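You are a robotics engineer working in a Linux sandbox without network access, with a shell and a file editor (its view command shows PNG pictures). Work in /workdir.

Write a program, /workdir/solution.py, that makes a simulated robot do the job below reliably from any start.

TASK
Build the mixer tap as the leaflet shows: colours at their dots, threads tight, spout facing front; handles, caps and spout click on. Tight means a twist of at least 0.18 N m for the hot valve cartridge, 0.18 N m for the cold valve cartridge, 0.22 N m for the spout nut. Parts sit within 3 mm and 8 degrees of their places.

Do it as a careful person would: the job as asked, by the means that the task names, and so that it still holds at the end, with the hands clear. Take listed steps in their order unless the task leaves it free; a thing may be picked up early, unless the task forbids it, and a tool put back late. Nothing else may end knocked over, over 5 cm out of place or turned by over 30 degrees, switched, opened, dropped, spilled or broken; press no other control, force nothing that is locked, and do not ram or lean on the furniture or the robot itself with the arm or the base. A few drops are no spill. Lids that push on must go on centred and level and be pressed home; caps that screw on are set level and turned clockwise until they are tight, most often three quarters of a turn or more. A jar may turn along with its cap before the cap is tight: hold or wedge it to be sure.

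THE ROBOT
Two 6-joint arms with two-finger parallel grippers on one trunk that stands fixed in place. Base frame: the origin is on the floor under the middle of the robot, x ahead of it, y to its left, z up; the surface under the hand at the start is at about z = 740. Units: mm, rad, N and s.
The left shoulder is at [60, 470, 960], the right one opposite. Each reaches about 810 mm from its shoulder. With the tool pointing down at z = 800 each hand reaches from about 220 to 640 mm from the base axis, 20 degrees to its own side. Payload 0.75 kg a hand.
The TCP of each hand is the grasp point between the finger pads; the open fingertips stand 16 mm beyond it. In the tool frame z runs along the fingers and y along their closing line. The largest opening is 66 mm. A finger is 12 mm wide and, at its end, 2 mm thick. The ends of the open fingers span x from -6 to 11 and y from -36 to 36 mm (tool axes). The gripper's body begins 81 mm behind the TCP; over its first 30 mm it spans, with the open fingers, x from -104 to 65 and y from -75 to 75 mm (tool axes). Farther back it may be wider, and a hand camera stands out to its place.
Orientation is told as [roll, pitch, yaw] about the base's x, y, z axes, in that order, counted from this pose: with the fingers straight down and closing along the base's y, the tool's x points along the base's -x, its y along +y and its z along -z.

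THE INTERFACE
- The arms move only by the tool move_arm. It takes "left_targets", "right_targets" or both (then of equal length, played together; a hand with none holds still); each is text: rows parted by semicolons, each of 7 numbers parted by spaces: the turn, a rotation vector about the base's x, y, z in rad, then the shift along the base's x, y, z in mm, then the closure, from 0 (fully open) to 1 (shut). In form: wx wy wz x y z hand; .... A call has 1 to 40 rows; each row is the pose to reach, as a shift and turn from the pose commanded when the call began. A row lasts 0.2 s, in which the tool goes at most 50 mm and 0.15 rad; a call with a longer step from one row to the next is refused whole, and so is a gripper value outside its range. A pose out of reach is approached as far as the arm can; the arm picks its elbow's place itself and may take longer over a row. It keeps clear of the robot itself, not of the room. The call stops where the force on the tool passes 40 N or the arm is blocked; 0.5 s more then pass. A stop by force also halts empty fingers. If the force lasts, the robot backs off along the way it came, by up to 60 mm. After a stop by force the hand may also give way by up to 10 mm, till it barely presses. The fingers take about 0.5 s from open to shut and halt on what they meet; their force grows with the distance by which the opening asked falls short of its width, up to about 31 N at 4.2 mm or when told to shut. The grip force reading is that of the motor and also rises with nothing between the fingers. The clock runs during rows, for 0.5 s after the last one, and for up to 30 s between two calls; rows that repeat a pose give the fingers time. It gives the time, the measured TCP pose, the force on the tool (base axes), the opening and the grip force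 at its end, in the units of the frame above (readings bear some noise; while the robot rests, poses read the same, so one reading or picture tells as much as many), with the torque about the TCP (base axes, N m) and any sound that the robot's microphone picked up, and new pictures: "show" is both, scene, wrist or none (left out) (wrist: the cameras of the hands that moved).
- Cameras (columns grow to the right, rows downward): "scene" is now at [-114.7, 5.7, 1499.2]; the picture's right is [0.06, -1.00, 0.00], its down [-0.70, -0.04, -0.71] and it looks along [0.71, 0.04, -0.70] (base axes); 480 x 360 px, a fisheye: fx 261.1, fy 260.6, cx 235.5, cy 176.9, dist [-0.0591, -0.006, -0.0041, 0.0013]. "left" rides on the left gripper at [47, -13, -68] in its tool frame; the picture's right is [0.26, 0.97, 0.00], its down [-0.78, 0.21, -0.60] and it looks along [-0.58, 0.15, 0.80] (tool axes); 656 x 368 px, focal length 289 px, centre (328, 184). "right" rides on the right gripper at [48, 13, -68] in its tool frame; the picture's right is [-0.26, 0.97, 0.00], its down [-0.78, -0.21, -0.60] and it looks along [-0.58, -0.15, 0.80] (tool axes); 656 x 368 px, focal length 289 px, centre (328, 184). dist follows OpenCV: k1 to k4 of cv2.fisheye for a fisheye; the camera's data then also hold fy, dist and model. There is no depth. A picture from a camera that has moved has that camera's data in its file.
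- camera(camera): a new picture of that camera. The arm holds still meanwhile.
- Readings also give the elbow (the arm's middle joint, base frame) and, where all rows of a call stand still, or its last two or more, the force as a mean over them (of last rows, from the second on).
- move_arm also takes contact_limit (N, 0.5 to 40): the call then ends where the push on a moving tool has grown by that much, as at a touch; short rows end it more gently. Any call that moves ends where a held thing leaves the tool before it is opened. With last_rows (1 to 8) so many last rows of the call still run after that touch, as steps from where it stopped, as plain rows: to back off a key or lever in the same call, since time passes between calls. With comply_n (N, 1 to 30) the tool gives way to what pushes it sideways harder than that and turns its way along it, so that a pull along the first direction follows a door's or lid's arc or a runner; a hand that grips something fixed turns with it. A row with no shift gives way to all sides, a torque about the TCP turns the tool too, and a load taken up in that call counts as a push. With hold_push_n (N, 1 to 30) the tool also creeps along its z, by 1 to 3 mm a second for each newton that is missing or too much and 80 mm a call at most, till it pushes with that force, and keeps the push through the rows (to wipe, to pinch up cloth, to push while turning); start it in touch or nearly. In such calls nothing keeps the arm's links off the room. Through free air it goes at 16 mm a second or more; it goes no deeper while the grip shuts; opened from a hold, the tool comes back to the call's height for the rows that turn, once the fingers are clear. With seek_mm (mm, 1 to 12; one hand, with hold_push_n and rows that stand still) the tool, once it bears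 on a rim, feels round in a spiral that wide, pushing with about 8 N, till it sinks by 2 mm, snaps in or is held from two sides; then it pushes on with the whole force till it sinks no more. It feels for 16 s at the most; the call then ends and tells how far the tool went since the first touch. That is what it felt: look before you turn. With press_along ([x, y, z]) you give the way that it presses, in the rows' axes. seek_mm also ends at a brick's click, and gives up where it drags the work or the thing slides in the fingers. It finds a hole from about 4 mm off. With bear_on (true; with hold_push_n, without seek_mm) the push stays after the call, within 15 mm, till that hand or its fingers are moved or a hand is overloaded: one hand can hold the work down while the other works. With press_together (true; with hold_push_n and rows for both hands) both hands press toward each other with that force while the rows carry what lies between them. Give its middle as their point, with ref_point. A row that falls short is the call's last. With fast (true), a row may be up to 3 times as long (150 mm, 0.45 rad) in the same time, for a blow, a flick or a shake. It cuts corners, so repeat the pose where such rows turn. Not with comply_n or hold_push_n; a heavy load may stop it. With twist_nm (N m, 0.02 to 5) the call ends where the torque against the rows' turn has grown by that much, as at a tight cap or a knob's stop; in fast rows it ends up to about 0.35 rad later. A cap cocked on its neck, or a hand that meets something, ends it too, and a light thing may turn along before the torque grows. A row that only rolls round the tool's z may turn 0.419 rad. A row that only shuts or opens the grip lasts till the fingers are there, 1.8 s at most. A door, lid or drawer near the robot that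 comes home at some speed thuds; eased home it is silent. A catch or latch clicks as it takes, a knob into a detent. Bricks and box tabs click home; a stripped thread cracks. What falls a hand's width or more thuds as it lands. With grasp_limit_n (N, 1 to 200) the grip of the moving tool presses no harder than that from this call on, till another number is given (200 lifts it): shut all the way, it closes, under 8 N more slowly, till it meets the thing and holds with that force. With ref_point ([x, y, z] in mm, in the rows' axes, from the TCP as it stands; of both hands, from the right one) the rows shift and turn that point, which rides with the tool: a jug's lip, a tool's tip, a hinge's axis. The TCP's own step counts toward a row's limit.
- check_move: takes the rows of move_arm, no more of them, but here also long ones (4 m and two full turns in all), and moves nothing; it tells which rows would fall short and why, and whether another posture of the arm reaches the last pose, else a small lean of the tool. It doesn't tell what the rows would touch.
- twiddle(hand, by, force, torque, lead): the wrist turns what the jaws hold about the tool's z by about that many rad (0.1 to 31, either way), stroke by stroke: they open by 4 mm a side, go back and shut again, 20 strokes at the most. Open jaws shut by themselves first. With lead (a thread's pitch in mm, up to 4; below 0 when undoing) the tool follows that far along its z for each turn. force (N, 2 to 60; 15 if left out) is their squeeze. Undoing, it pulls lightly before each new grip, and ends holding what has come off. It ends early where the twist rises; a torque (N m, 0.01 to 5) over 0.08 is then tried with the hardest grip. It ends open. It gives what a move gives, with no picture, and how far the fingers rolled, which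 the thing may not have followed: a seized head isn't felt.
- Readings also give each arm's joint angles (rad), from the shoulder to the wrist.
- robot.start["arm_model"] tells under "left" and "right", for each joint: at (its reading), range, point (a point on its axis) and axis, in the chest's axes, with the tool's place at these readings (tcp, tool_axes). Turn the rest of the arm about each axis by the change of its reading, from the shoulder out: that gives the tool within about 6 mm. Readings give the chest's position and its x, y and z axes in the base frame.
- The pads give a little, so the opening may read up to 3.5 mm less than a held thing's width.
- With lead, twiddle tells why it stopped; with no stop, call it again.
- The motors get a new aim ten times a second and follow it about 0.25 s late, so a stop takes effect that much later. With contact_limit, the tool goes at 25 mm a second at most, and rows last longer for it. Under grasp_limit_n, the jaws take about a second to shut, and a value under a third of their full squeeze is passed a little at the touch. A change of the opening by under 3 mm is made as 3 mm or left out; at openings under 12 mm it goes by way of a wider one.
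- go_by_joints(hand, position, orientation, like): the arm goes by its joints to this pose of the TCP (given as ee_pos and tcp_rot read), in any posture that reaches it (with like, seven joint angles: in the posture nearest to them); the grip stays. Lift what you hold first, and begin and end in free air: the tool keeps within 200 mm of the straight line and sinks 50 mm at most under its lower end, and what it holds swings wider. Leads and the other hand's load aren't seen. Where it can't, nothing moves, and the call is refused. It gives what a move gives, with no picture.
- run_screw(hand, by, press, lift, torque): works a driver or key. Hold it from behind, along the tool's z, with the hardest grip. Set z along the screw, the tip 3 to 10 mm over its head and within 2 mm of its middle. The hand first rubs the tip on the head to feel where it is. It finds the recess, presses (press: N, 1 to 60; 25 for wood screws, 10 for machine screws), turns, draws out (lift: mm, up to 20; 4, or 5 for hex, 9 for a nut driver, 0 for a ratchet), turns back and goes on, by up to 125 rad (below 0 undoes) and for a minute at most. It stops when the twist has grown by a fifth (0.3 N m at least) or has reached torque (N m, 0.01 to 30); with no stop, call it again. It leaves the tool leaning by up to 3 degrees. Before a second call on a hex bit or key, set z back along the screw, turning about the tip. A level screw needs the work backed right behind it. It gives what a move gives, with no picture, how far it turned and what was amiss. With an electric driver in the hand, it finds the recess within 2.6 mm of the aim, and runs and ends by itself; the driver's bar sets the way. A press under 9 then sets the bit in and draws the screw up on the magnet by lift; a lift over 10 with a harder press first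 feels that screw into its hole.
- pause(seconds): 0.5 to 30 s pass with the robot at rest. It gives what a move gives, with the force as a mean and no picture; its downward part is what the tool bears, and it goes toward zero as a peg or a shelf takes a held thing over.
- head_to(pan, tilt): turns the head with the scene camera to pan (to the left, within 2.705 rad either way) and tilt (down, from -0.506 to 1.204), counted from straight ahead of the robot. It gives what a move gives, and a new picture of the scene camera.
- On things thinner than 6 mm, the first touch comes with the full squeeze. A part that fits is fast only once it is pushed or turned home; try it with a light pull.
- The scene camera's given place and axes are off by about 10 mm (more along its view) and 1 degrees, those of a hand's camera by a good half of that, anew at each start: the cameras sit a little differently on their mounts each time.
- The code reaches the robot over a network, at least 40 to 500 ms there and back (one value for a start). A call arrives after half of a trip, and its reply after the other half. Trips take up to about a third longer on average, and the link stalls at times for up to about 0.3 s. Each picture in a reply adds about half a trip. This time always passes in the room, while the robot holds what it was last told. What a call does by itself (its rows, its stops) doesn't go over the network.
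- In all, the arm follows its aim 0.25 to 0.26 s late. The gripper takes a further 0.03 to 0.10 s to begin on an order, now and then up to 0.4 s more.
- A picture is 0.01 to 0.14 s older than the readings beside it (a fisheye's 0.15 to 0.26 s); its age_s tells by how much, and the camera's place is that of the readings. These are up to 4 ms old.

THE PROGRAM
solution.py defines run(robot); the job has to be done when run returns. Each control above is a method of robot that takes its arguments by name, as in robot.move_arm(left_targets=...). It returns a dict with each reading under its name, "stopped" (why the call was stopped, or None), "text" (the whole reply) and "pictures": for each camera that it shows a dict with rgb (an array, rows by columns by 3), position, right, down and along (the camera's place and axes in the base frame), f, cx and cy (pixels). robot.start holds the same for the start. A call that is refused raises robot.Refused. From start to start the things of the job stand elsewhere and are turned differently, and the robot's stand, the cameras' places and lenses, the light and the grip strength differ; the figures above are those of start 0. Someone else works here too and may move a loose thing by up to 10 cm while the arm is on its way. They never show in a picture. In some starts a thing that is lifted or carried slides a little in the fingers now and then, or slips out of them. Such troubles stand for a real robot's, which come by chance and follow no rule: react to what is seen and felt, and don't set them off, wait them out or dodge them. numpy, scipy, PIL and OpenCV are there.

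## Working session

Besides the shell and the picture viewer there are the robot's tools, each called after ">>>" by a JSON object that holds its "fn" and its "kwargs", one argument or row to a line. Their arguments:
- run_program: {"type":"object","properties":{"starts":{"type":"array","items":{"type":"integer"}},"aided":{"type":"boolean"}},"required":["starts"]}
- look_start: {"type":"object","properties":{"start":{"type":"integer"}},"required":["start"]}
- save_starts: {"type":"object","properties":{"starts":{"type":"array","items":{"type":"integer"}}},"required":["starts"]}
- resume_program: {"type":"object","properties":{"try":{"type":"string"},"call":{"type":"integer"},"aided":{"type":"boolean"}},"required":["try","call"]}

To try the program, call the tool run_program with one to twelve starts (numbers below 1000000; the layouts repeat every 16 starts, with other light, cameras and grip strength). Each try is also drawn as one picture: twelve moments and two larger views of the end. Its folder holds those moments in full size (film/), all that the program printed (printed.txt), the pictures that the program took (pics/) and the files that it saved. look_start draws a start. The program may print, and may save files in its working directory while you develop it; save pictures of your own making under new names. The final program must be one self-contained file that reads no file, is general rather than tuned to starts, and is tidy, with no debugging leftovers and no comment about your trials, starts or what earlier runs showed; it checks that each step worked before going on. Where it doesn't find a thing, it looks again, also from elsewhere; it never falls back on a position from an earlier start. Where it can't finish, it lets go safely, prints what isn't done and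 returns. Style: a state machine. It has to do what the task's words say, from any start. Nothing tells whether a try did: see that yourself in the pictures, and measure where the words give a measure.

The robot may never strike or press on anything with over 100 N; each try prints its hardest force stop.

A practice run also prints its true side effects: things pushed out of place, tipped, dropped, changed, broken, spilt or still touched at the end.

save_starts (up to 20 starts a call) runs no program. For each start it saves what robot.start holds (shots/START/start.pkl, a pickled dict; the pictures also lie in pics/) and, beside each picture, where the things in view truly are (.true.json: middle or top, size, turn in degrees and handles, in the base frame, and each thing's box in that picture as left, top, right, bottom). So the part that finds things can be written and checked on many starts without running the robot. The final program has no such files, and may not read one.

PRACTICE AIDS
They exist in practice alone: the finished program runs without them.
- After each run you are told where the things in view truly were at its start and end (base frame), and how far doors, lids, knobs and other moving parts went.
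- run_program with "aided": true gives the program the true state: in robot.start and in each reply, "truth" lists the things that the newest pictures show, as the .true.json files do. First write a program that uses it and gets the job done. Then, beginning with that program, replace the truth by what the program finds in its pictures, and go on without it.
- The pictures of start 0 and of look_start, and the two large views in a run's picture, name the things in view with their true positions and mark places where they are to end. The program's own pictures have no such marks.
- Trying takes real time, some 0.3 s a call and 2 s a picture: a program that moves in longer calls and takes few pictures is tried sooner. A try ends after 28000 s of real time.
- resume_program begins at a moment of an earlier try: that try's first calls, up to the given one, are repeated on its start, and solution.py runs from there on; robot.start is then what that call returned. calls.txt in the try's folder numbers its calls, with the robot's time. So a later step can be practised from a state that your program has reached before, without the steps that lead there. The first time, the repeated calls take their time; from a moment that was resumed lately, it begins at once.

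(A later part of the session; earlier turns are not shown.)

```bash
cd /workdir; cat src/60_planner.py src/50_bench.py
```

```text
# ---------------------------------------------------------------- choosing arms, grips and ways

NOTCH = 10 * DEG
ROLLS = np.array([0, 10, -10, 20, -20]) * DEG
RELAY_COST = 3.0
NO_LOAD = np.zeros((0, 3))

Choice = namedtuple('Choice', 'cost tool', defaults=(np.inf, None))
Move = namedtuple('Move', 'cost arm thing pick put target', defaults=(np.inf,) + (None,) * 5)
Stroke = namedtuple('Stroke', 'cost arm lean turns', defaults=(np.inf, None, 0, ()))


def cheapest(options, nothing):
    return min([nothing, *options], key=lambda option: option.cost)


def grasp(kind, place, turn, lean):
    """The tool pose that holds a part, turned about the part's axis and leaning against it."""
    axes = place[:3, :3] @ attitude(turn, lean)
    depth = kind.grip.depth if upright(place) else 6 - 8 * abs(axes[2, 1])
    return pose(apply(place, kind.middle) - axes @ pad_point(axes, depth), axes)


def peering(arm, tool):
    """A pose like another from which the camera looks well down: the hand dips, and the wrist rises in its place."""
    dip = ry(max(0, np.arccos(-(tool @ inv(arm.eye))[2, 2]) - 60 * DEG))
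    dipped = tool @ pose(HAND * (dip @ UP - UP), dip)
    return raised(dipped, tool[2, 3] - dipped[2, 3])


def yaw_between(kind, place, target):
    """The turn about its axis that takes a part from the target to a place, and the share that is no symmetry."""
    axes = target[:3, :3].T @ place[:3, :3]
    turn = np.arctan2(axes[1, 0] - axes[0, 1], axes[0, 0] + axes[1, 1])
    return turn, 0.0 if kind.symmetry == ROUND else wrap(turn, 2 * np.pi / kind.symmetry)


def seated(held, target, like):
    """The tool pose that has the held part at the target, turned as nearly as may be like another pose."""
    turn, excess = yaw_between(held.kind, like @ held.place, target)
    return target @ pose(rotation=rz(turn - excess)) @ inv(held.place)


class Planner:
    """Weighs the poses of an arm by its reach and by how clear it stays of a set of things."""

    def __init__(self, things, arms=(), shunned=(), notch=NOTCH):
        self.things, self.arms, self.shunned, self.notch = things, arms, shunned, notch

    def gaps(self, points, limit):
        """The gaps between some points and each thing that comes within a limit of them."""
        gaps = [limit]
        for thing in self.things:
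            near = points[((points - thing.middle) ** 2).sum(1) < (thing.kind.extent + limit) ** 2]
            if len(near):
                gaps.append(thing.distance(near).min())
        return np.minimum(gaps, limit)

    def clearance(self, arm, q, opening, load=NO_LOAD):
        """The least gap that the gripper, the forearm and what is held leave."""
        points = apply(arm.tool_at(q), np.vstack([HOUSING, forearm(q, arm.sign), fingers(opening), load]))
        return min(self.gaps(points, 25).min(), points[:len(HOUSING), 2].min() - TABLE)

    @staticmethod
    def strain(arm, tool):
        """The cost of a pose for the arm itself: a stretched elbow and a straight wrist steer badly."""
        if norm(tool[:3, 3] - HAND * tool[:3, 2] - shoulder(arm.sign)) > 650:
            return np.inf
        q = arm.joints_for(tool)
        bend = q[2] - ELBOW_OFFSET
        if bend < .3 or (q < JOINT_LOW + JOINT_MARGIN).any() or (q > JOINT_HIGH - JOINT_MARGIN).any():
            return np.inf
        return 8 * max(0, .9 - bend) ** 2 + 6 * max(0, .8 - q[4]) ** 2 + .1 * q[3] ** 2 + .03 * q[5] ** 2

    def effort(self, arm, tool):
        """The cost of working in a pose: a leaning hand gives way, most of all when it leans aside."""
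        leaning = tool[:3, 2] @ rz(arm.radial(tool[:3, 3]))
        return self.strain(arm, tool) + 1.5 * leaning[0] ** 2 + 4 * leaning[1] ** 2

    def approach(self, arm, tool, opening, room=4):
        """A pose on the way to another from which the camera sees what is before the fingers, if there is room."""
        for back, up in (38, 12), (25, 25), (12, 38), (60, 10):
            start = raised(tool @ pose(-back * UP), up)
            if all(self.clearance(arm, arm.joints_for(raised(start, height)), opening) > room for height in (0, 30, 60, 90)):
                return start
        return None

    def crowding(self, arm, tool, part):
        """The cost of how near to other things the open hand comes on its way to a part."""
        opening = part.kind.opening
        bulk = apply(tool, np.vstack([HOUSING, forearm(arm.joints_for(tool), arm.sign)]))
        tips = apply(tool, fingers(opening))
        wide, narrow = np.r_[self.gaps(bulk, 20), min(bulk[:, 2].min() - TABLE, 20)], self.gaps(tips, 9)
        if min(wide.min() - 4, narrow.min() - 1.5, part.distance(bulk).min() - 3, part.distance(tips).min() - 2) < 0:
            return np.inf
        start = Planner(self.things + [part]).approach(arm, tool, opening)
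        if start is None or any(self.clearance(arm, arm.joints_for(raised(tool, up)), opening) < 3 for up in (25, 60)):
            return np.inf
        return 8 * ((1 - wide / 20) ** 2).sum() + 8 * ((1 - narrow / 9) ** 2).sum() + self.strain(arm, start) / 4

    @staticmethod
    def best(tools, floors, surcharge, limit=np.inf):
        """The cheapest of some poses, whose costs are their floors and a surcharge that is slow to reckon."""
        choice = Choice()
        for index in np.argsort(floors):
            if floors[index] >= min(choice.cost, limit):
                break
            choice = cheapest([Choice(floors[index] + surcharge(tools[index]), tools[index])], choice)
        return choice

    def vantage(self, arm, target, distance, swing=0.0):
        """A pose from which the camera sees the target from about above, swung that far from straight ahead."""
        tools, floors = [], []
        for turn in range(-40, 41, 20):
            for lean in range(-10, 51, 10):
                tools.append(arm.viewpoint(target, arm.radial(target) + swing + turn * DEG, lean * DEG, distance))
                floors.append(self.strain(arm, tools[-1]) + 2 * (turn / 40) ** 2 + (lean / 20) ** 2)
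        return self.best(tools, floors, lambda tool: 0 if self.clearance(arm, arm.joints_for(tool), OPENING) > 20 else np.inf)

    def holds(self, name, place, limit=np.inf):
        """The best tool pose for each way of holding a part at a place."""
        part, found = Thing(name, place), {}
        period = self.notch if part.kind.symmetry == ROUND else 2 * np.pi / part.kind.symmetry
        steepest = (80 if upright(place) else 140) * DEG
        for arm, lean in product(self.arms, np.arange(-steepest, steepest + DEG, self.notch)):
            if not upright(place):
                groups = [bearing(-place[2, :3] * np.sign(lean)) + ROLLS] if abs(lean) > 39 * DEG else []
            else:
                firsts = [period / 2] if part.kind.symmetry == 4 else np.arange(0, period - 1e-6, NOTCH)
                groups = [first + np.arange(0, 2 * np.pi - 1e-6, period) for first in firsts]
            for turns in groups:
                tools = [grasp(part.kind, place, turn, lean) for turn in turns]
                floors = [self.effort(arm, tool) + 12 * tool[2, 1] ** 2 +
                          1.5 * sum(norm(turn_of(tool @ inv(other))) < .3 for other in self.shunned) for tool in tools]
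                choice = self.best(tools, floors, lambda tool: self.crowding(arm, tool, part), limit)
                if choice.tool is not None:
                    found[arm, round(lean / DEG), round(turns[0] / NOTCH + .01) % max(1, round(period / NOTCH))] = choice
        return found

    def ease(self, thing):
        """The cost of the best way to take hold of a part."""
        return cheapest(self.holds(thing.name, thing.place, 9).values(), Choice()).cost

    def move(self, thing, target, spots, direct=True):
        """The cheapest move of a part to the target, or else to a spot from which it gets there more easily."""
        def join(picks, puts, place):
            return cheapest([Move(picks[way].cost + puts[way].cost, way[0], thing, picks[way].tool, puts[way].tool, place)
                             for way in picks if way in puts], Move())

        here, there = self.holds(thing.name, thing.place), self.holds(thing.name, target)
        least = RELAY_COST + sum(cheapest(holds.values(), Choice()).cost for holds in (here, there))
        best = join(here, there, target) if direct else Move()
        for place in [place for spot in spots for place in resting_poses(thing.name, spot)]:
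            if best.cost > least:
                between = self.holds(thing.name, place, min(best.cost - least, 4))
                first = join(here, between, place)
                best = cheapest([first._replace(cost=first.cost + join(between, there, target).cost + RELAY_COST)], best)
        return best

    def stroke(self, part):
        """The arm, the lean and the clockwise run of turns with which to screw a part in."""
        turns, strokes = -NOTCH * np.arange(36), []
        for arm in self.arms:
            for lean in np.arange(-60 * DEG, 61 * DEG, self.notch):
                tools = [grasp(part.kind, part.place, turn, lean) for turn in turns]
                costs = [self.effort(arm, tool) for tool in tools]
                costs = np.tile([cost + self.crowding(arm, tool, part) if cost < 6 else np.inf
                                 for cost, tool in zip(costs, tools)], 2)
                for first in range(36):
                    for count in range(2, 19, 2):
                        run = costs[first:first + count + 1]
                        strokes.append(Stroke(run.mean() + run.max() / 2 + 20 / count, arm, lean,
                                              turns[first] - NOTCH * np.arange(count + 1)))
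        return cheapest(strokes, Stroke())

    def way(self, arm, goal, load=NO_LOAD):
        """Joint angles along a way to a pose: up, across at the least height that keeps clear, and down."""
        start, ways = arm.tool, []
        low = max(start[2, 3], goal[2, 3])
        for height in low + np.array([0, 25, 50, 80, 120, 170, 230]):
            up = arm.line(raised(start, height - start[2, 3]))
            down = arm.line(raised(goal, height - goal[2, 3]), goal)[::-1] + [arm.joints_for(goal)]
            across = list(np.linspace(up[-1], down[0], 3 + int(np.abs(down[0] - up[-1]).max() / .04)))
            gap = min(self.clearance(arm, q, max(arm.opening, arm.width), load) for q in across)
            sag = min(arm.tool_at(q)[2, 3] for q in across) - min(height, TABLE + 45)
            ways.append((min(gap, 20 + sag), up + down))
            if ways[-1][0] >= 18:
                break
        gap, path = max(ways, key=lambda way: way[0])
        if gap < 4:
            raise Setback(f'the {arm.side} arm has no clear way')
        return path
# ---------------------------------------------------------------- what is on the table

INVENTORY = {name: 2 if name in ('seal', 'shroud') else 1 for name, kind in KINDS.items() if kind.hue}
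LEAFLET_LEAN = 22 * DEG


def upright(place):
    return place[2, 2] > .9


def lying(spot, direction, kind):
    """The pose of a part on its side, with its top pointing in that direction."""
    axes = rz(direction) @ ry(np.pi / 2)
    return pose(spot + kind.solids[0].radius * UP - axes @ kind.middle, axes)


def resting_poses(name, spot):
    """The ways in which a thing may rest at a spot of the table."""
    if 'cartridge' in name:
        return [lying(spot, direction, KINDS[name]) for direction in np.arange(0, 360, 24) * DEG]
    yaws = {ROUND: [0], 4: [0, 22, 45, 67], 1: []}[KINDS[name].symmetry]
    return [pose(spot, rz(yaw * DEG)) for yaw in yaws]


def leeway(thing, shift):
    """How far a thing on the table may be from where it is believed to be."""
    if not upright(thing.place):
        tip = np.r_[np.cross(UP, thing.place[:3, 2]) * 4 * DEG, 0, 0, 0]
        return spread([.01, .01, 10], [shift, shift, .5]) + np.outer(tip, tip)
    if thing.name == 'spout':
        return spread([1, 1, 5], [shift, shift, .7])
    return spread([.01, .01, {ROUND: .01, 4: 12, 1: 3}[thing.kind.symmetry]], [shift, shift, .2])


def spins(thing):
    """Turns about its own axis from which to search for a thing that looks different when turned."""
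    angles = {4: (-33, -22, -11, 11, 22, 33)}.get(thing.kind.symmetry, ())
    return [np.r_[thing.place[:3, 2] * angle * DEG, 0, 0, 0] for angle in angles]


class Bench:
    """The table and what is known to be on it."""

    def __init__(self, view, camera):
        """Finds the table and what is fixed on it in the head camera's plan view."""
        masks = hues(view.rgb)
        green = blobs(morph(masks['green'], cv2.MORPH_OPEN, 7), 5000)
        if not green:
            raise Setback('the table was not seen')
        self.edge = cv2.convexHull(np.float32(view.on_level(pixels_of(green[0]), camera, TABLE)[:, :2]))[:, 0]
        self.things = []
        covered = morph(self.table(view, camera) & ~masks['green'], cv2.MORPH_CLOSE, 3)
        for blob in blobs(morph(covered, cv2.MORPH_OPEN, 23), 1700):
            if masks['pale'][blob].mean() > .4:
                self.add_leaflet(view.on_level(pixels_of(blob), camera, TABLE))
            elif masks['dark'][blob].mean() > .3:
                self.add_fixture(view, camera, blob, {'body': 275})
        for blob in blobs(morph(masks['wood'] & self.bare(view, camera), cv2.MORPH_OPEN, 7), 150):
            self.add_fixture(view, camera, blob, {'block': 150, 'stand': 75})
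        for name in 'body', 'stand', 'leaflet':
            if len(self.named(name)) != 1:
                raise Setback(f'the {name} was not seen')
        self.body = self.named('body')[0]
        self.things.append(Thing('spout', self.named('stand')[0].place @ SPOUT_IN_STAND))
        dots = apply(camera @ self.body.place, [[DOT_X, y, PLATE_TOP] for y in (PORT, -PORT)])
        redness = sample(view.smooth, view.project(dots)) @ [1, 0, -1]
        self.hot = PORT * np.sign(redness[0] - redness[1])

    def add_leaflet(self, points):
        y = np.unique(points[:, 1])
        x = np.array([points[points[:, 1] == column, 0].min() for column in y])
        foot = x < np.percentile(x, 30) + 25
        for slack in 20, 10, 10:
            slope, offset = np.polyfit(y[foot], x[foot], 1)
            foot = np.abs(x - slope * y - offset) < slack
        middle = (y[foot].min() + y[foot].max()) / 2
        axes = rz(-np.arctan(slope)) @ ry(LEAFLET_LEAN)
        self.things.append(Thing('leaflet', pose([slope * middle + offset, middle, TABLE], axes)))

    def add_fixture(self, view, camera, blob, lengths):
        """Adds the one of some oblong things, with these lengths, that a patch shows."""
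        points = view.on_level(pixels_of(blob), camera, TABLE + 14)[:, :2]
        name = min(lengths, key=lambda name: abs(lengths[name] - np.ptp(points[:, 1])))
        thing = Thing(name, pose([*(points.min(0) + points.max(0)) / 2, TABLE]))
        match = locate(view, thing.shapes(camera), camera, thing.middle, spread([.001, .001, 2], [12, 12, .001]), 6)
        if match.share > .3 and abs(lengths[name] - np.ptp(points[:, 1])) < 50:
            thing.place = displacement(match.twist * [0, 0, 1, 1, 1, 0], thing.middle) @ thing.place
            self.things.append(thing)

    def inside(self, point):
        """How far a point lies within the table's edge."""
        return cv2.pointPolygonTest(self.edge, (float(point[0]), float(point[1])), True)

    def named(self, name):
        return [thing for thing in self.things if thing.name == name]

    def loose(self):
        return [thing for thing in self.things if thing.kind.grip and not thing.fitted]

    def missing(self):
        return [name for name, count in INVENTORY.items() if len(self.named(name)) < count]

    def free_spots(self, but=None):
        """Spots of the table that are well clear of everything, those that both arms reach best first."""
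        grid = np.dstack([*np.mgrid[240:640:20, -400:401:20], np.full((20, 41), TABLE)]).reshape(-1, 3)
        room = np.min([thing.distance(grid + 5 * UP) for thing in self.things if thing is not but], 0)
        room = np.minimum(room, [self.inside(spot) + 10 for spot in grid])
        reach = np.max([norm(grid - shoulder(sign), axis=1) for sign in (1, -1)], 0)
        spots = []
        for spot in grid[np.argsort(reach + 5 * (75 - room).clip(0) + 1000 * (room < 45))]:
            if len(spots) < 4 and all(norm(spot - other) > 70 for other in spots):
                spots.append(spot)
        return spots

    def cover(self, view, camera, but=None, margin=3):
        """The pixels that known things take up."""
        shells = [shape for thing in self.things if thing is not but for shape in thing.shells()]
        return view.cover(shells, camera, margin)

    def table(self, view, camera):
        return morph(view.cover([prism('dark', self.edge, TABLE)], camera), cv2.MORPH_ERODE, 9)

    def bare(self, view, camera, margin=3):
        """The pixels in which nothing known hides the table."""
        return self.table(view, camera) & ~view.hidden & ~self.cover(view, camera, margin=margin)

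    def clues(self, view, camera):
        """The spots where the plan view shows something unknown. Forgets the parts that have left their places."""
        green = np.float32(hues(view.rgb)['green'] & self.table(view, camera))[..., None] + np.full(3, 1e-4, np.float32)
        ratio = view.smooth * cv2.GaussianBlur(green, (0, 0), 9) / cv2.GaussianBlur(view.rgb * green + 1e-6, (0, 0), 9)
        odd = (ratio.max(2) > 1.13) | (ratio.min(2) < .75)
        for thing in self.loose():
            area = view.cover(thing.shells(), camera, 1)
            if thing.kind.hue and odd[area].mean() < .12:
                self.things.remove(thing)
        patches = blobs(morph(odd & self.bare(view, camera), cv2.MORPH_CLOSE, 5), 14)
        spots = [view.on_level(pixels_of(patch).mean(0), camera, TABLE + 8) for patch in patches if patch.sum() < 900]
        return [spot for spot in spots if self.inside(spot) > 20 and spot[0] < 800 and abs(spot[1]) < 620]

    def discover(self, view, camera):
        """Adds the missing parts that a hand camera's picture shows on the table."""
        free = self.bare(view, camera, 5)
        if free.sum() < 3000:
            return
        masks = hues(view.rgb * table_gain(view.rgb[free]))
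        for hue in 'red', 'blue', 'pale', 'dark':
            for blob in blobs(morph(masks[hue] & free, cv2.MORPH_CLOSE, 5), 40)[:8]:
                names = [name for name in INVENTORY if KINDS[name].hue == hue]
                if free[blob].mean() < .5 or not set(names) & set(self.missing()):
                    continue
                thing = self.identify(view, camera, blob & free, names)
                if thing and thing.name in self.missing():
                    self.things.append(thing)
                    free &= ~view.cover(thing.shells(), camera, 5)

    def identify(self, view, camera, blob, names):
        """The part whose outline best fits a patch of colour, if any does."""
        pixels, best, found = pixels_of(blob), .55, None
        for name in names:
            height = 13 if 'cartridge' in name else .7 * max(solid.high for solid in KINDS[name].solids)
            spot = view.on_level((pixels.min(0) + pixels.max(0)) / 2, camera, TABLE + height) - height * UP
            if norm(apply(camera, spot)) > 360:
                continue
            for place in resting_poses(name, spot):
                thing = Thing(name, place)
                match = locate(view, thing.shapes(camera), camera, thing.middle, leeway(thing, 6),
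                               0 if 'cartridge' in name else 14)
                thing.place = displacement(match.twist, thing.middle) @ place
                area = view.cover(thing.shells(), camera, 2)
                whole = not (area & view.hidden).any() and not area[[0, -1]].any() and not area[:, [0, -1]].any()
                apart = all(other.distance(thing.middle[None]) > thing.kind.grip.width / 2 - 4 for other in self.things)
                score = match.share * area[blob].mean() ** .5 * whole * apart
                if score > best:
                    best, found = score, thing
        return found
```

```bash
cd /workdir; cat src/70_job.py
```

```text
# ---------------------------------------------------------------- the job

# Heights of a part's foot: where it is clear of the tap, where it must be in line, where it rests, where it is home.
Step = namedtuple('Step', 'name y clear entry rest home')
SCREWED = {'red cartridge': .18, 'blue cartridge': .18, 'nut': .22}
RINGS = ('seal', 'gland ring')
CLICKED = ('handle', 'cap', 'spout')
THREAD_TURN = 18.7
ATTEMPTS = 8


def leaflet_steps(hot):
    ports = {'red': hot, 'blue': -hot}.items()
    return [*(Step('seal', y, 49.4, 49.4, 49.7, FLANGE_TOP) for _, y in ports),
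            *(Step(colour + ' cartridge', y, 53.2, 49.4, 43.3, 38.3) for colour, y in ports),
            Step('gland ring', 0, 60.2, 60.2, BOSS_TOP, BOSS_TOP),
            Step('nut', 0, 63.3, 63.3, 53.8, 47.8),
            *(Step('shroud', y, 99.6, 67.6, 41.5, 41.5) for _, y in ports),
            *(Step(colour + ' handle', y, 99.6, 99.6, 87.5, 86) for colour, y in ports),
            *(Step(colour + ' cap', y, 115.5, 115.5, 112, 110) for colour, y in ports),
            Step('spout', 0, 68.5, 68.5, 44.5, 43)]


State = Enum('State', 'BEGIN SURVEY CHOOSE FETCH CARRY INSERT LAY_DOWN SCREW ALIGN INSPECT RECOVER FINISH END')


class Job:
    """The state machine. Each state is a method that does its work and names the next state."""

    def __init__(self, robot):
        self.robot = robot
        self.arms = [Arm(robot, 'left'), Arm(robot, 'right')]
        self.bench = None
        self.steps = leaflet_steps(PORT)
        self.arm = self.move = self.held = self.gripped = self.origin = None
        self.start_step()

    def start_step(self):
        self.shunned, self.setbacks, self.placed, self.turned, self.fast = [], 0, None, 0.0, False

    def run(self, state=State.BEGIN):
        while state != State.END:
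            try:
                state = getattr(self, state.name.lower())()
            except (Setback, self.robot.Refused) as setback:
                print(f'{state.name}: {setback}')
                self.setbacks += 1
                state = State.END if state == State.FINISH else State.FINISH if self.setbacks > 2 * ATTEMPTS else State.RECOVER

    # ------------------------------------------------------------ the states

    def begin(self):
        for arm in self.arms:
            arm.anchor(arm.joints_for(park_pose(arm)))
        self.bench = Bench(*self.overview())
        self.steps = leaflet_steps(self.bench.hot)
        for arm in self.arms:
            self.calibrate(arm)
        self.scout(self.bench.named('stand')[0].middle, 0)
        return State.SURVEY

    def survey(self):
        """Finds the parts that are missing: the head camera gives clues, and the hand cameras follow them up."""
        self.use(None)
        bench = self.bench
        clues = bench.clues(*self.overview())
        for swing in np.array([0, 45, -45]) * DEG:
            for spot in sorted(clues, key=lambda spot: -spot[1]):
                if bench.missing() and all(norm((thing.middle - spot)[:2]) > 30 for thing in bench.loose()):
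                    self.scout(spot, swing)
            if not swing:
                clues += [apply(bench.body.place, [x, y, 0]) for x in (-90, 90) for y in (-130, 0, 130)]
        if not [thing for thing in bench.loose() if thing.name == self.step.name]:
            raise Setback(f'the {self.step.name} was not found')
        return State.CHOOSE

    def choose(self):
        """Plans the next move: of a part that the growing tap would shut in, or else of the step's own part."""
        self.move = self.rescue()
        parts = [thing for thing in self.bench.loose() if thing.name == self.step.name]
        parts = [part for part in parts if norm((part.middle - self.seat(0)[:3, 3])[:2]) < 30] or parts
        if not self.move.arm and not parts:
            return State.SURVEY
        if not self.move.arm:
            self.move = self.best_move(parts, self.step)
        if not self.move.arm:
            self.bench.things = [thing for thing in self.bench.things if thing.fitted or not thing.kind.hue]
            raise Setback(f'neither hand can get the {self.step.name} to its place')
        return State.FETCH

    def fetch(self):
        _, arm, part, pick, _, _ = self.move
        self.use(arm)
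        arm.opening = part.kind.opening
        self.travel(self.approach(pick))
        view, believed, planned = arm.look(), part.place, self.planner(part).crowding(arm, pick, part)
        self.see_fixtures(view)
        if not self.see_part(view, part):
            if not self.fast:
                self.bench.things.remove(part)
            raise Setback(f'the {part.name} is not where it was')
        shift = twist_of(part.place @ inv(believed), part.middle)
        pick = part.place @ inv(believed) @ pick
        if norm(shift[3:]) > 6 or norm(shift[:3]) > 12 * DEG or self.planner(part).crowding(arm, pick, part) > planned + 2.5:
            return State.CHOOSE
        self.shunned.append(pick)
        arm.come(pick, apply(inv(pick), part.middle))
        arm.close(part.kind.grip)
        self.gripped = Thing(part.name, inv(arm.tool) @ part.place)
        self.gripped.place[1, 3] -= self.gripped.middle[1]
        self.held, self.origin = self.gripped, part.place
        self.bench.things.remove(part)
        if self.fast:
            return State.ALIGN
        if part.name == 'spout' and upright(part.place):
            tilt = np.r_[np.cross(part.place[:3, 2], UP), 0, 0, 0]
            arm.draw(displacement(tilt, apply(part.place, 15 * UP)) @ arm.tool, self.foot, 32)
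        arm.glide(raised(arm.tool, 25))
        return State.CARRY if self.move.target[2, 3] > TABLE + 30 else State.LAY_DOWN

    def carry(self):
        self.travel(peering(self.arm, self.aim(self.step.clear + 22)))
        view = self.arm.look()
        self.see_held(view)
        if not self.see_body(view):
            raise Setback("the tap's body was not seen")
        return State.INSERT

    def insert(self):
        arm, step = self.arm, self.step
        hover = step.entry + 2.5 + 2 * norm(self.move.put[:2, 2])
        if norm(turn_of(arm.tool @ inv(self.aim(0)))) > 10 * DEG:
            self.travel(self.aim(step.clear + 22))
        arm.come(self.aim(hover + 4), self.foot, 1)
        view = arm.look()
        self.see_held(view)
        self.see_body(view, reach=0)
        arm.sink(self.aim(hover + 3), self.foot)
        arm.settle(self.aim(hover), self.foot, .5)
        if arm.sink(self.aim(step.rest), self.foot) > max(3.5, (step.entry - step.rest) / 2):
            raise Setback(f'the {step.name} does not go in')
        if step.name.endswith(CLICKED) and not arm.press(self.foot, 33):
            raise Setback(f'the {step.name} does not click')
        self.placed, self.turned, self.fast = self.move.thing, 0.0, step.name.endswith(CLICKED)
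        self.let_go(self.seat(step.rest if step.name in SCREWED else step.home))
        return State.INSPECT

    def lay_down(self):
        arm, target = self.arm, self.move.target
        self.travel(seated(self.held, raised(target, 50), self.move.put))
        self.see_held(arm.look())
        arm.come(seated(self.held, raised(target, 1), self.move.put), self.held.middle, 1.5)
        arm.sink(seated(self.held, target, self.move.put), self.held.middle)
        self.let_go(target)
        return State.CHOOSE if self.setbacks < ATTEMPTS else State.FINISH

    def screw(self):
        part, step = self.placed, self.step
        _, arm, lean, turns = self.planner(part).stroke(part)
        if not arm:
            raise Setback(f'neither hand can turn the {part.name}')
        self.use(arm)
        arm.opening = part.kind.opening
        self.travel(self.approach(grasp(part.kind, part.place, turns[0], lean)))
        self.see_body(arm.look())
        firm = 0
        while firm < 3:
            if self.turned > 2 * THREAD_TURN:
                raise Setback(f'the {part.name} does not get tight')
            start = grasp(part.kind, part.place, turns[0], lean)
            point = apply(inv(start), part.middle)
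            arm.come(raised(start, 1), point, 1.2)
            arm.close(part.kind.grip)
            low, last = arm.miss(start, point)[2], 0
            for last in range(2, len(turns), 2):
                self.turned += 2 * NOTCH
                part.place = self.seat(np.interp(self.turned, [0, THREAD_TURN], [step.rest, step.home]))
                tools = [raised(grasp(part.kind, part.place, turn, lean), low) for turn in turns[last - 1:last + 1]]
                arm.bear(tools, point, 3 if self.turned < 7 else 0, 1)
                firm += self.turned > .85 * THREAD_TURN and arm.twist > SCREWED[part.name] + .07
                if firm == 3:
                    break
            arm.set_fingers(part.kind.opening)
            if firm < 3:
                arm.follow([arm.joints_for(raised(grasp(part.kind, part.place, turn, lean), 8))
                            for turn in turns[last::-1]])
        part.place, self.fast = self.seat(step.home), True
        arm.glide(self.approach(arm.tool))
        return State.INSPECT

    def align(self):
        """Turns a part that has clicked on till it faces the right way."""
        goal = seated(self.held, self.seat(self.step.home), self.arm.tool)
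        self.arm.bear([goal], self.foot, 0)
        self.let_go(self.seat(self.step.home))
        return State.INSPECT

    def inspect(self):
        """Checks that the part sits where it was put."""
        part = self.placed
        error = self.measure(part)
        tolerance = 1.3 if part.name in RINGS else 3
        if error is None or np.abs(error[3:]).max() > tolerance or norm(error[:2]) > 6 * DEG:
            if not self.fast:
                self.placed = None
                if error is None:
                    self.bench.things.remove(part)
                else:
                    part.place = displacement(error, part.middle) @ part.place
                raise Setback(f'the {part.name} does not sit on the tap')
            print(f'The {part.name} has gone home, but does not look so')
        elif abs(error[2]) > 4 * DEG and self.setbacks < 3:
            self.setbacks += 1
            part.place = displacement(error, part.middle) @ part.place
            return State.CHOOSE
        if part.name in SCREWED and not self.fast:
            return State.SCREW
        part.fitted = True
        self.steps.pop(0)
        self.start_step()
        return State.CHOOSE if self.steps else State.FINISH

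    def recover(self):
        """Gets the hand free, and takes up the step again."""
        arm = self.arm
        if not self.bench or not all(arm.calibrated for arm in self.arms):
            return State.BEGIN if self.setbacks < 3 else State.FINISH
        if self.held and self.fast:
            self.let_go(self.seat(self.step.home))
        if self.held and not arm.holds(self.held.kind.grip):
            self.held = None
        if arm:
            if not self.held and arm.width > 5:
                arm.set_fingers(max(arm.opening, min(arm.width + 14, OPENING)))
            if arm.tool[2, 3] < TABLE + 200:
                arm.glide(raised(arm.tool if self.held else self.approach(arm.tool), 45))
            if arm.adrift:
                arm.anchor(arm.q)
        if self.held:
            if self.setbacks % 3 and self.move.target[2, 3] > TABLE + 30:
                return State.CARRY
            self.move = self.move._replace(put=self.move.pick, target=self.origin)
            return State.LAY_DOWN
        return State.FINISH if self.setbacks >= ATTEMPTS else State.INSPECT if self.placed else State.SURVEY

    def finish(self):
        for step in self.steps:
            print(f'Not done: the {step.name}')
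        if self.held:
            self.arm.glide(seated(self.held, self.origin, self.move.pick))
            self.let_go(self.origin)
        self.use(None)
        return State.END

    # ------------------------------------------------------------ planning

    def best_move(self, parts, step, direct=True):
        for notch in NOTCH, NOTCH / 3:
            move = cheapest([self.planner(part, notch).move(part, self.seat(step.rest, step), self.bench.free_spots(part), direct)
                             for part in parts], Move())
            if move.cost < 6 + RELAY_COST * (move.target is not None and move.target[2, 3] < TABLE + 30):
                break
        return move

    def rescue(self):
        """A move that brings a part forward which would be hard to get at when its turn comes, if there is one."""
        for part in self.bench.loose():
            turn = max(index for index, step in enumerate(self.steps) if step.name == part.name)
            if part.handy or not turn:
                continue
            now, later = self.planner(part, NOTCH / 2), self.planner(part, NOTCH / 2)
            later.things = [thing for thing in now.things if thing.name not in [step.name for step in self.steps[:turn]]]
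            later.things += [Thing(step.name, self.seat(step.home, step)) for step in self.steps[:turn]]
            cost = later.ease(part)
            part.handy = cost < RELAY_COST + 1
            if not part.handy and now.ease(part) + RELAY_COST < cost:
                move = self.best_move([part], self.steps[turn], direct=False)
                if move.arm:
                    return move
        return Move()

    # ------------------------------------------------------------ moving

    @property
    def step(self):
        return self.steps[0]

    def seat(self, height, step=None):
        return self.bench.body.place @ pose([0, (step or self.step).y, height])

    @property
    def foot(self):
        return self.held.place[:3, 3]

    def aim(self, height):
        """The tool pose that has the held part's foot at a height over its seat."""
        return seated(self.held, self.seat(height), self.move.put)

    def planner(self, but=None, notch=NOTCH):
        uncharted = [] if all(arm.calibrated for arm in self.arms) else [Thing('uncharted', pose([500, 0, TABLE]))]
        return Planner([thing for thing in self.bench.things if thing is not but] + uncharted,
                       self.arms, self.shunned, notch)

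    def use(self, arm):
        """Lets one arm work, with the other one out of its way."""
        if self.arm and self.arm is not arm:
            self.travel(park_pose(self.arm))
        self.arm = arm

    def approach(self, tool):
        starts = [self.planner().approach(self.arm, tool, self.arm.opening, room) for room in (14, 9, 4)]
        return next((start for start in starts if start is not None), raised(tool, 40))

    def travel(self, goal):
        load = apply(self.held.place, self.held.kind.corners) if self.held else NO_LOAD
        self.arm.follow(self.planner().way(self.arm, goal, load))

    def let_go(self, place):
        part = self.move.thing
        self.arm.set_fingers(part.kind.opening)
        part.place, self.held = place, None
        self.bench.things.append(part)
        self.arm.glide(self.approach(self.arm.tool))

    # ------------------------------------------------------------ looking

    def overview(self):
        return plan_view(self.robot.head_to(pan=0, tilt=.9)['pictures']['scene'])

    def visit(self, arms, target, distance, swing):
        """Takes a picture of a place from about that distance."""
        for farther in 1, 1.15, 1.3, 1.5:
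            choices = {arm: self.planner().vantage(arm, target, distance * farther, swing) for arm in arms}
            arm = min(arms, key=lambda arm: choices[arm].cost - 1.5 * (arm is self.arm))
            if choices[arm].tool is not None:
                self.use(arm)
                arm.opening = OPENING
                self.travel(choices[arm].tool)
                return arm.look()
        raise Setback('no hand can look at a place')

    def calibrate(self, arm):
        """Learns the camera's colours, its mount and the arm's errors from views of the tap's body."""
        body, fingers_seen = self.bench.body, False
        for swing in np.array([0, 35, -35, 15, -15]) * DEG:
            view = self.visit([arm], body.middle, 330, swing)
            arm.gain = arm.gain * table_gain(view.rgb[self.bench.bare(view, arm.camera)])
            fingers_seen = fingers_seen or arm.find_own_fingers(arm.look())
            if fingers_seen and self.see_body(arm.look(), reach=70, turns=np.arange(-9, 10, 3) * DEG):
                break
        else:
            raise Setback(f'the {arm.side} camera did not find its fingers and the body')
        arm.calibrated = True
        for swing in np.array([45, -45]) * DEG:
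            self.see_body(self.visit([arm], body.middle, 250, swing), reach=20)

    def scout(self, spot, swing):
        view = self.visit(self.arms, spot, 230, swing)
        self.see_fixtures(view)
        self.bench.discover(view, self.arm.camera)

    def masked(self, view, but):
        """The view without the pixels in which other things, or what is held, may hide a thing."""
        view, camera = copy.copy(view), self.arm.camera
        others = [thing for thing in self.bench.things if thing is not but and
                  (but is self.bench.body or norm(apply(camera, thing.middle)) < norm(apply(camera, but.middle)))]
        shells = [shape for thing in others if thing is not self.bench.body for shape in thing.shells()]
        view.hidden = view.hidden | view.cover(shells, camera, 3)
        if self.held:
            view.hidden |= view.cover(self.held.shells(), self.arm.eye, 5)
        return view

    def see_body(self, view, **search):
        body = self.bench.body
        return self.arm.sight(self.masked(view, body), body.shapes(self.arm.camera), body.middle, **search) is not None

    def see_fixtures(self, view):
        self.see_body(view)
        for thing in self.bench.things:
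            if thing.name in ('block', 'stand', 'spout') and view.shows(apply(self.arm.camera, thing.middle)):
                self.see_part(view, thing)

    def see_part(self, view, part):
        """Finds a thing near its believed place and corrects that. Tells whether it was found."""
        shift = self.arm.sight(self.masked(view, part), part.shapes(self.arm.camera), part.middle, leeway(part, 5), 24,
                               spins=spins(part))
        if shift is not None:
            part.place = shift @ part.place
        return shift is not None

    def measure(self, part):
        """The twist that takes a part on the tap from its believed place to its true one, or None if it is not seen."""
        spin = np.r_[UP * (part.kind.symmetry != ROUND) * 10 * DEG, 0, 0, 0]
        expected = spread([2, 2, .01], 2) + np.outer(spin, spin)
        weights, twists = [], []
        for swing in np.array([50, -50, 0, 90, -90]) * DEG:
            view = self.visit([self.arm] if self.arm else self.arms, part.middle, 170, swing)
            camera = self.arm.camera if self.see_body(view) else None
            if camera is not None:
                match = locate(self.masked(view, part), part.shapes(camera, True), camera, part.middle, expected, 12,
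                               spins=spins(part))
                if match.share > .6 and match.count > 15:
                    weights.append(inv(uncertainty(match, camera, part.middle, part.kind.extent) + spread(0, .2)))
                    twists.append(weights[-1] @ match.twist)
            if len(weights) == 2:
                return np.linalg.solve(sum(weights), sum(twists))
        return None

    def see_held(self, view):
        """Corrects the held part's place in the hand."""
        part, eye = self.gripped, self.arm.eye
        if not self.arm.holds(part.kind.grip):
            raise Setback(f'the {part.name} has left the fingers')
        spin = np.r_[part.place[:3, 2] * (part.kind.symmetry != ROUND) * 8 * DEG, 0, 0, 0]
        tall = part.name == 'spout'
        expected = spread([.4, 3 if tall else 1.5, .4], [1.2, .4, 1.2]) + np.outer(spin, spin)
        shapes = moved(part.shapes(eye, True), np.diag([1, part.kind.grip.squash, 1, 1]))
        swings = [np.array([0, angle * DEG, 0, 0, 0, 0]) for angle in (-12, -8, -5, -2.5, 2.5, 5, 8, 12) if tall]
        match = locate(view, shapes, eye, part.middle, 9 * expected, 30, spins=spins(part) + swings, enough=.7 if tall else .85)
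        if match.share > .55:
            noise = uncertainty(match, eye, part.middle, part.kind.extent)
            if match.twist @ np.linalg.solve(expected + noise, match.twist) > 12:
                expected = 20 * expected
            twist = expected @ np.linalg.solve(expected + noise, match.twist)
            self.held = Thing(part.name, displacement(twist, part.middle) @ part.place)


def park_pose(arm):
    return pose([170, 690 * arm.sign, 1080], attitude(1.1 * arm.sign, 0))


def run(robot):
    Job(robot).run()
```

```bash
cd /workdir; cat src/30_models.py; cat dev/b.sh dev/sum.sh dev/f.sh dev/lo.sh; ls dev
```

```text
# ---------------------------------------------------------------- the things and the gripper

# A box with upright rounded edges, for keeping clear of: a cylinder if its half sizes are nil.
Solid = namedtuple('Solid', 'radius low high half_x half_y x y', defaults=(0, 0, 0, 0))

# A part is held at this height on its axis, that far above the fingers' lowest corner, and keeps a share of its width.
Grip = namedtuple('Grip', 'height depth width force squash', defaults=(200, 1.0))

ROUND = 36

PORT, PLATE_TOP, DECK_TOP, FLANGE_TOP, BOSS_TOP = 76.0, 18.4, 41.2, 46.7, 57.5
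DOT_X = -41.9
SPOUT_IN_STAND = pose([1.0, 0, 13.0], ry(-2 * DEG))


def circle(radius, z, x=0.0, y=0.0, count=40):
    angles = np.arange(count) * 2 * np.pi / count
    return np.c_[x + radius * np.cos(angles), y + radius * np.sin(angles), np.full(count, z)]


def lathe(look, *profile, x=0.0, y=0.0, weight=1.0, count=40):
    return Shape(np.vstack([circle(radius, z, x, y, count) for radius, z in profile]), look, weight)


def prism(look, corners, *heights, weight=1.0):
    corners = np.array(corners, float)
    parts = np.arange(10)[:, None, None] / 10
    rim = (corners * (1 - parts) + np.roll(corners, -1, 0) * parts).reshape(-1, 2)
    return Shape(np.vstack([np.c_[rim, np.full(len(rim), z)] for z in heights]), look, weight)


def rectangle(x0, x1, y0, y1):
    return [(x0, y0), (x1, y0), (x1, y1), (x0, y1)]


def moved(shapes, frame):
    return [shape._replace(points=apply(frame, shape.points)) for shape in shapes]


def shell(solid):
    """A solid as a shape that only hides."""
    rim = circle(solid.radius + 1e-3, 0, count=16)[:, :2] @ rz(np.pi / 16)[:2, :2]
    rim += np.sign(rim) * [solid.half_x, solid.half_y] + [solid.x, solid.y]
    return Shape(np.vstack([np.c_[rim, np.full(16, z)] for z in (solid.low, solid.high)]), 'dark', 0)


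class Kind:
    """A kind of thing. Its symmetry counts the turns about its axis that leave it as it was."""

    def __init__(self, hue, shapes, solids, symmetry=1, grip=None):
        self.hue, self.shapes, self.solids, self.symmetry, self.grip = hue, shapes, solids, symmetry, grip
        self.shells = [shell(solid) for solid in solids]
        self.corners = np.vstack([shape.points for shape in self.shells])
        self.middle = UP * (grip.height if grip else 20)
        self.opening = grip.width + 10 if grip else None
        self.extent = norm(self.corners - self.middle, axis=1).max()


def body():
    angles = np.arange(-4, 5) * np.pi / 8
    end = np.c_[28.16 * np.sin(angles), 76.36 + 28.16 * np.cos(angles)]
    deck = np.vstack([end, -end])
    shapes = [prism('dark', rectangle(-54.5, 49.2, -134.2, 134.2), 0, PLATE_TOP),
              *(lathe('light', (4.4, 20.7), x=x, y=y) for x in (DOT_X, 37.0) for y in (-121.8, 121.8)),
              *(lathe('dot', (8.2, 19.4), x=DOT_X, y=y) for y in (PORT, -PORT)),
              prism('dark', deck, PLATE_TOP, DECK_TOP, weight=0), prism('deck', deck, DECK_TOP)]
    solids = [Solid(0, 0, PLATE_TOP + 2, 52, 134.2, -2.6), Solid(28.2, 0, DECK_TOP, 0, PORT)]
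    for y, radius, top, collar in (PORT, 14.45, FLANGE_TOP, 11), (-PORT, 14.45, FLANGE_TOP, 11), (0, 16.76, BOSS_TOP, 11.7):
        shapes += [lathe('brass', (radius, DECK_TOP), (radius, top - .7), (radius - .7, top), y=y),
                   lathe('brass', (collar, top), (collar, top + 2.1), (collar - .6, top + 2.7), y=y)]
        solids.append(Solid(radius, 0, top, y=y))
    return Kind(None, shapes, solids)


def holder(length, foot, height, *holes):
    shapes = [prism('wood', rectangle(-20.3, 20.3, -foot, foot), 0, 1.8),
              prism('wood', rectangle(-20.3, 20.3, -length, length), 1.8, height),
              *(lathe('hole', (9.64, height), y=y) for y in holes)]
    return Kind(None, shapes, [Solid(0, 0, 4, 20.3, foot), Solid(0, 0, height, 20.3, length)])


def cartridge(colour):
    shapes = [lathe('brass', (6.8, 0), (8.68, 1.8), (8.68, 15.75)), lathe(colour, (13.17, 15.75), (13.17, 29.3)),
              lathe(colour, (8.83, 29.3), (8.83, 35.7), (6.5, 37.8)), lathe('brass', (3.86, 37.8), (3.86, 60.5), (3.1, 61.3))]
    solids = [Solid(13.25, 15.7, 29.3), Solid(8.8, 0, 37.8), Solid(3.9, 37.8, 61.3)]
    return Kind(colour, shapes, solids, ROUND, Grip(23, 4, 26.5))


def handle(colour):
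    spoke = [lathe('chrome', (4, 13), (4, 21.8), weight=.3, count=16),
             lathe('chrome', (5.6, 21.8), (5.6, 25.7), (3.2, 28), weight=.3, count=16)]
    shapes = [lathe(colour, (12.3, 0), (12.45, 21.8), (10.5, 23.9)), lathe('not ' + colour, (4.9, 27.3), (3.7, 28.7))]
    for quarter in range(4):
        shapes += moved(spoke, pose(16.4 * UP, rz(quarter * np.pi / 2) @ ry(np.pi / 2)))
    solids = [Solid(12.5, 0, 24.6), Solid(5, 24.6, 29), Solid(5, 12, 22, 23, 0), Solid(5, 12, 22, 0, 23)]
    return Kind(colour, shapes, solids, 4, Grip(19.5, 4.5, 25))


def cap(colour):
    shapes = [lathe(colour, (9.36, 0), (9.36, 8.8), (7.9, 10.8)), lathe('white', (6.3, 11.2))]
    return Kind(colour, shapes, [Solid(9.4, 0, 11.2)], ROUND, Grip(5, 3, 18.8))


def spout():
    bend, neck, angles = 40.5, 112.5, np.linspace(0, np.pi, 17)
    rings = [circle(10.15, 30, count=24), *(circle(10.15, 0, bend, count=24) @ ry(a) + [-bend, 0, neck] for a in angles),
             circle(10.15, 106, -2 * bend, count=24)]
    shapes = [lathe('chrome', (13.2, 27), (13.2, 28.4), (11, 30), weight=2),
              *(Shape(np.vstack(pair), 'chrome', .5) for pair in zip(rings, rings[1:]))]
    solids = [Solid(10, 0, neck), Solid(13.5, 25, 30)]
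    solids += [Solid(10, z - 8, z + 9, x=x) for x, _, z in (ring.mean(0) for ring in rings[3::2])]
    return Kind(None, shapes, solids, 1, Grip(95, 7, 20.2))


KINDS = {
    'body': body(), 'block': holder(63.5, 76, 26.5, -35, 35), 'stand': holder(26.8, 43.3, 38.6), 'spout': spout(),
    'uncharted': Kind(None, [], [Solid(0, 0, 185, 300, 600)]),
    'leaflet': Kind(None, [], [Solid(0, 0, 290, 10, 220, 10)]),
    'seal': Kind('dark', [lathe('dark', (14.25, 0), (14.75, .5), (14.75, 6.2), (14.25, 6.7))],
                 [Solid(14.8, 0, 6.5)], ROUND, Grip(3.8, 2.5, 29.6, 10, .535)),
    'gland ring': Kind('pale', [lathe('light', (16.85, 0), (16.85, 5.65), weight=.5), lathe('white', (16.8, 5.65)),
                                lathe('grey', (12.4, 5.65))],
                       [Solid(16.8, 0, 5.7)], ROUND, Grip(3.6, 2.3, 33.5, 10)),
    'nut': Kind('pale', [lathe('chrome', (21.95, 0), (21.95, 19), (20.5, 20.4), weight=.5), lathe('steel', (20.5, 20.4)),
                         lathe('chrome', (11.25, 20.4), weight=.5), lathe('hole', (9.7, 18.8))],
                [Solid(22, 0, 20.4)], ROUND, Grip(13, 5, 44, 24)),
    'shroud': Kind('pale', [lathe('chrome', (21.9, 0), (21.9, 2.7), (18.4, 13.1), weight=.4),
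                            lathe('chrome', (18.4, 13.1), (18.4, 35), (17.35, 37.4), weight=.6),
                            lathe('steel', (17.35, 37.4), (4.8, 38.9)), lathe('hole', (4.8, 38.9), weight=2)],
                   [Solid(22, 0, 12), Solid(18.5, 12, 38.5)], ROUND, Grip(26, 6, 36.8, 25)),
    **{f'{colour} {make.__name__}': make(colour) for colour in ('red', 'blue') for make in (cartridge, handle, cap)},
}


def finger_points(lengths):
    """The corners of a finger's three-cornered sections, that far back from its tip."""
    tip = np.array([[-1.5, 0, 16], [8.4, 0, 16], [8.4, 1.6, 16]])
    taper = np.array([[-.349, .0925, -1], [.2025, .0925, -1], [.2025, .435, -1]])
    return tip + np.multiply.outer(lengths, taper)


def finger_shapes(width, length=40):
    points = np.vstack([*finger_points(np.linspace(0, length, 16)), [-1.5, 1.6, 16]]) + [0, width / 2, 0]
    return [Shape(points * [1, side, 1], 'dark') for side in (1, -1)]


def finger_roots(width):
    return [prism('dark', rectangle(-18, 22, side * (width / 2 - 1), side * (width / 2 + 25)), -24, -20)
            for side in (1, -1)]


def crate(*spans):
    """Points on the faces of a box."""
    grid = np.stack(np.meshgrid(*(np.linspace(a, b, 2 + abs(b - a) // 17) for a, b in spans)), -1).reshape(-1, 3)
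    return grid[((grid == grid.min(0)) | (grid == grid.max(0))).any(1)]


SECTIONS = finger_points(np.r_[0:24:4, 24:98:9])
FINGER = np.vstack([*SECTIONS, *(SECTIONS + np.roll(SECTIONS, 1, 1)) / 2])
HOUSING = np.vstack([crate((-32, 32), (-75, 75), (-111, -81)), crate((36, 66), (-32, 32), (-105, -55)),
                     crate((-104, -36), (-22, 22), (-150, -95)),
                     *(circle(42, z, count=12) for z in range(-130, -231, -20))])


def fingers(opening):
    finger = FINGER + [0, opening / 2, 0]
    return np.vstack([finger, finger * [1, -1, 1]])


def pad_point(axes, depth):
    """The middle of the finger pad where it is that far above its lowest corner, in the tool's frame."""
    rim = finger_points([0, 20])[[0, 0, 1, 1, 0], [0, 1, 1, 0, 0]] * [1, 0, 1]
    height = rim @ axes[2]
    height -= height[:2].min() + depth
    cuts = np.flatnonzero(np.diff(height > 0))
    return np.mean([rim[k] + (rim[k + 1] - rim[k]) * height[k] / (height[k] - height[k + 1]) for k in cuts], 0)


class Thing:
    """Something on the table, and where it is believed to be."""

    def __init__(self, name, place):
        self.name, self.kind, self.place = name, KINDS[name], place
        self.fitted = self.handy = False

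    @property
    def middle(self):
        return apply(self.place, self.kind.middle)

    def shapes(self, camera, doubt=False):
        """Its shapes where it is. Of a part, the farthest come first and the flat ones last."""
        shapes, lens = self.kind.shapes, inv(camera @ self.place)[:3, 3]
        if self.kind.grip:
            shapes = sorted(shapes, key=lambda shape: -norm(shape.points.mean(0) - lens) * (np.ptp(shape.points[:, 2]) > 0))
        return [shape._replace(doubt=doubt) for shape in moved(shapes, self.place)]

    def shells(self):
        return moved(self.kind.shells, self.place)

    def distance(self, points):
        """How far each point lies outside the thing."""
        radius, low, high, half_x, half_y, x, y = np.array(self.kind.solids, float).T[:, :, None]
        local = ((points - self.place[:3, 3]) @ self.place[:3, :3]).T
        along, across = np.abs(local[0] - x) - half_x, np.abs(local[1] - y) - half_y
        aside = np.hypot(along.clip(0), across.clip(0)) + np.maximum(along, across).clip(max=0) - radius
        above = np.maximum(low - local[2], local[2] - high)
        return (np.hypot(aside.clip(0), above.clip(0)) + np.maximum(aside, above).clip(max=0)).min(0)
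#!/bin/bash
# usage: b.sh [run n] ; extra python in dev/extra.py
cd /workdir; if [ -n "$1" ]; then echo "RESUME = ('$1', $2)" > /tmp/res.py; else echo "RESUME = None" > /tmp/res.py; fi
touch dev/extra.py; dev/build.sh dev/debug.py /tmp/res.py dev/main.py dev/extra.py
#!/bin/bash
# sum.sh run : setbacks per start
for d in /workdir/runs/$1_*; do echo "== $(basename $d) $(grep -a '^left' $d/printed.txt | cut -c1-90)"; awk '{ if (match($0,/\[[0-9]+\]/) && RSTART<4) n=substr($0,RSTART+1,RLENGTH-2)+0; if ($0 ~ /t=[0-9]+ /) step=$4" "$5; if ($0 ~ /^[A-Z_]+: |^The |thud|crack|ALIGN|Traceback|Error/) print "  " n " (" step ") " $0 }' $d/out.txt | sed 's/; the commanded.*//; s/  */ /g' | cut -c1-${W:-140} | awk '{k=$0; sub(/^ *[0-9]+ /,"",k); if (k==p) {c++} else {if (c) print "   x" c+1; c=0; print}; p=k} END {if (c) print "   x" c+1}' | head -${N:-14}; done
#!/bin/bash
# f.sh run from to : compact log
W=${W:-150} /workdir/dev/lo.sh $1 $2 $3 | grep -av "^$\|t=[0-9]* \(FETCH\|CARRY\|INSERT\)\|close w"
#!/bin/bash
# lo.sh run from to
awk -v a=$2 -v b=${3:-99999} '{ if (match($0,/\[[0-9]+\]/) && RSTART<4) n=substr($0,RSTART+1,RLENGTH-2)+0; if (n>=a && n<=b) print }' /workdir/runs/$1/out.txt | grep -av "^Not done" | sed 's/  */ /g' | cut -c1-${W:-210}
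b.sh
ba1.pkl
ba2.pkl
ba3.pkl
base0.py
base1.py
build.sh
calls.py
cmd.py
core.py
debug.py
dv.py
e1.py
e2.py
e3.py
e4.py
e5.py
e6.py
ed.py
extra.py
f.sh
harvest.py
init4.pkl
kin.py
lg.py
lo.sh
main.py
mod0.py
mont.py
plan.py
sam35.pkl
sam39.pkl
sh.py
sp.pkl
src_ctx1
src_ctx2
src_ctx3
src_ctx4
sum.sh
t1.py
t10.py
t11.py
t12.py
t13.py
t14.py
t15.py
t16.py
t17.py
t2.py
t20.py
t21.py
t22.py
t23.py
t3.py
t30.py
t31.py
t32.py
t33.py
t34.py
t35.py
t4.py
t40.py
t41.py
t42.py
t43.py
t44.py
t45.py
t46.py
t47.py
t48.py
t49.py
t5.py
t50.py
t51.py
t52.py
t53.py
t54.py
t55.py
t56.py
t57.py
t6.py
t60.py
t61.py
t62.py
t63.py
t64.py
t65.py
t66.py
t67.py
t7.py
t8.py
t9.py
tr.py
vis.py
xlib.py
```

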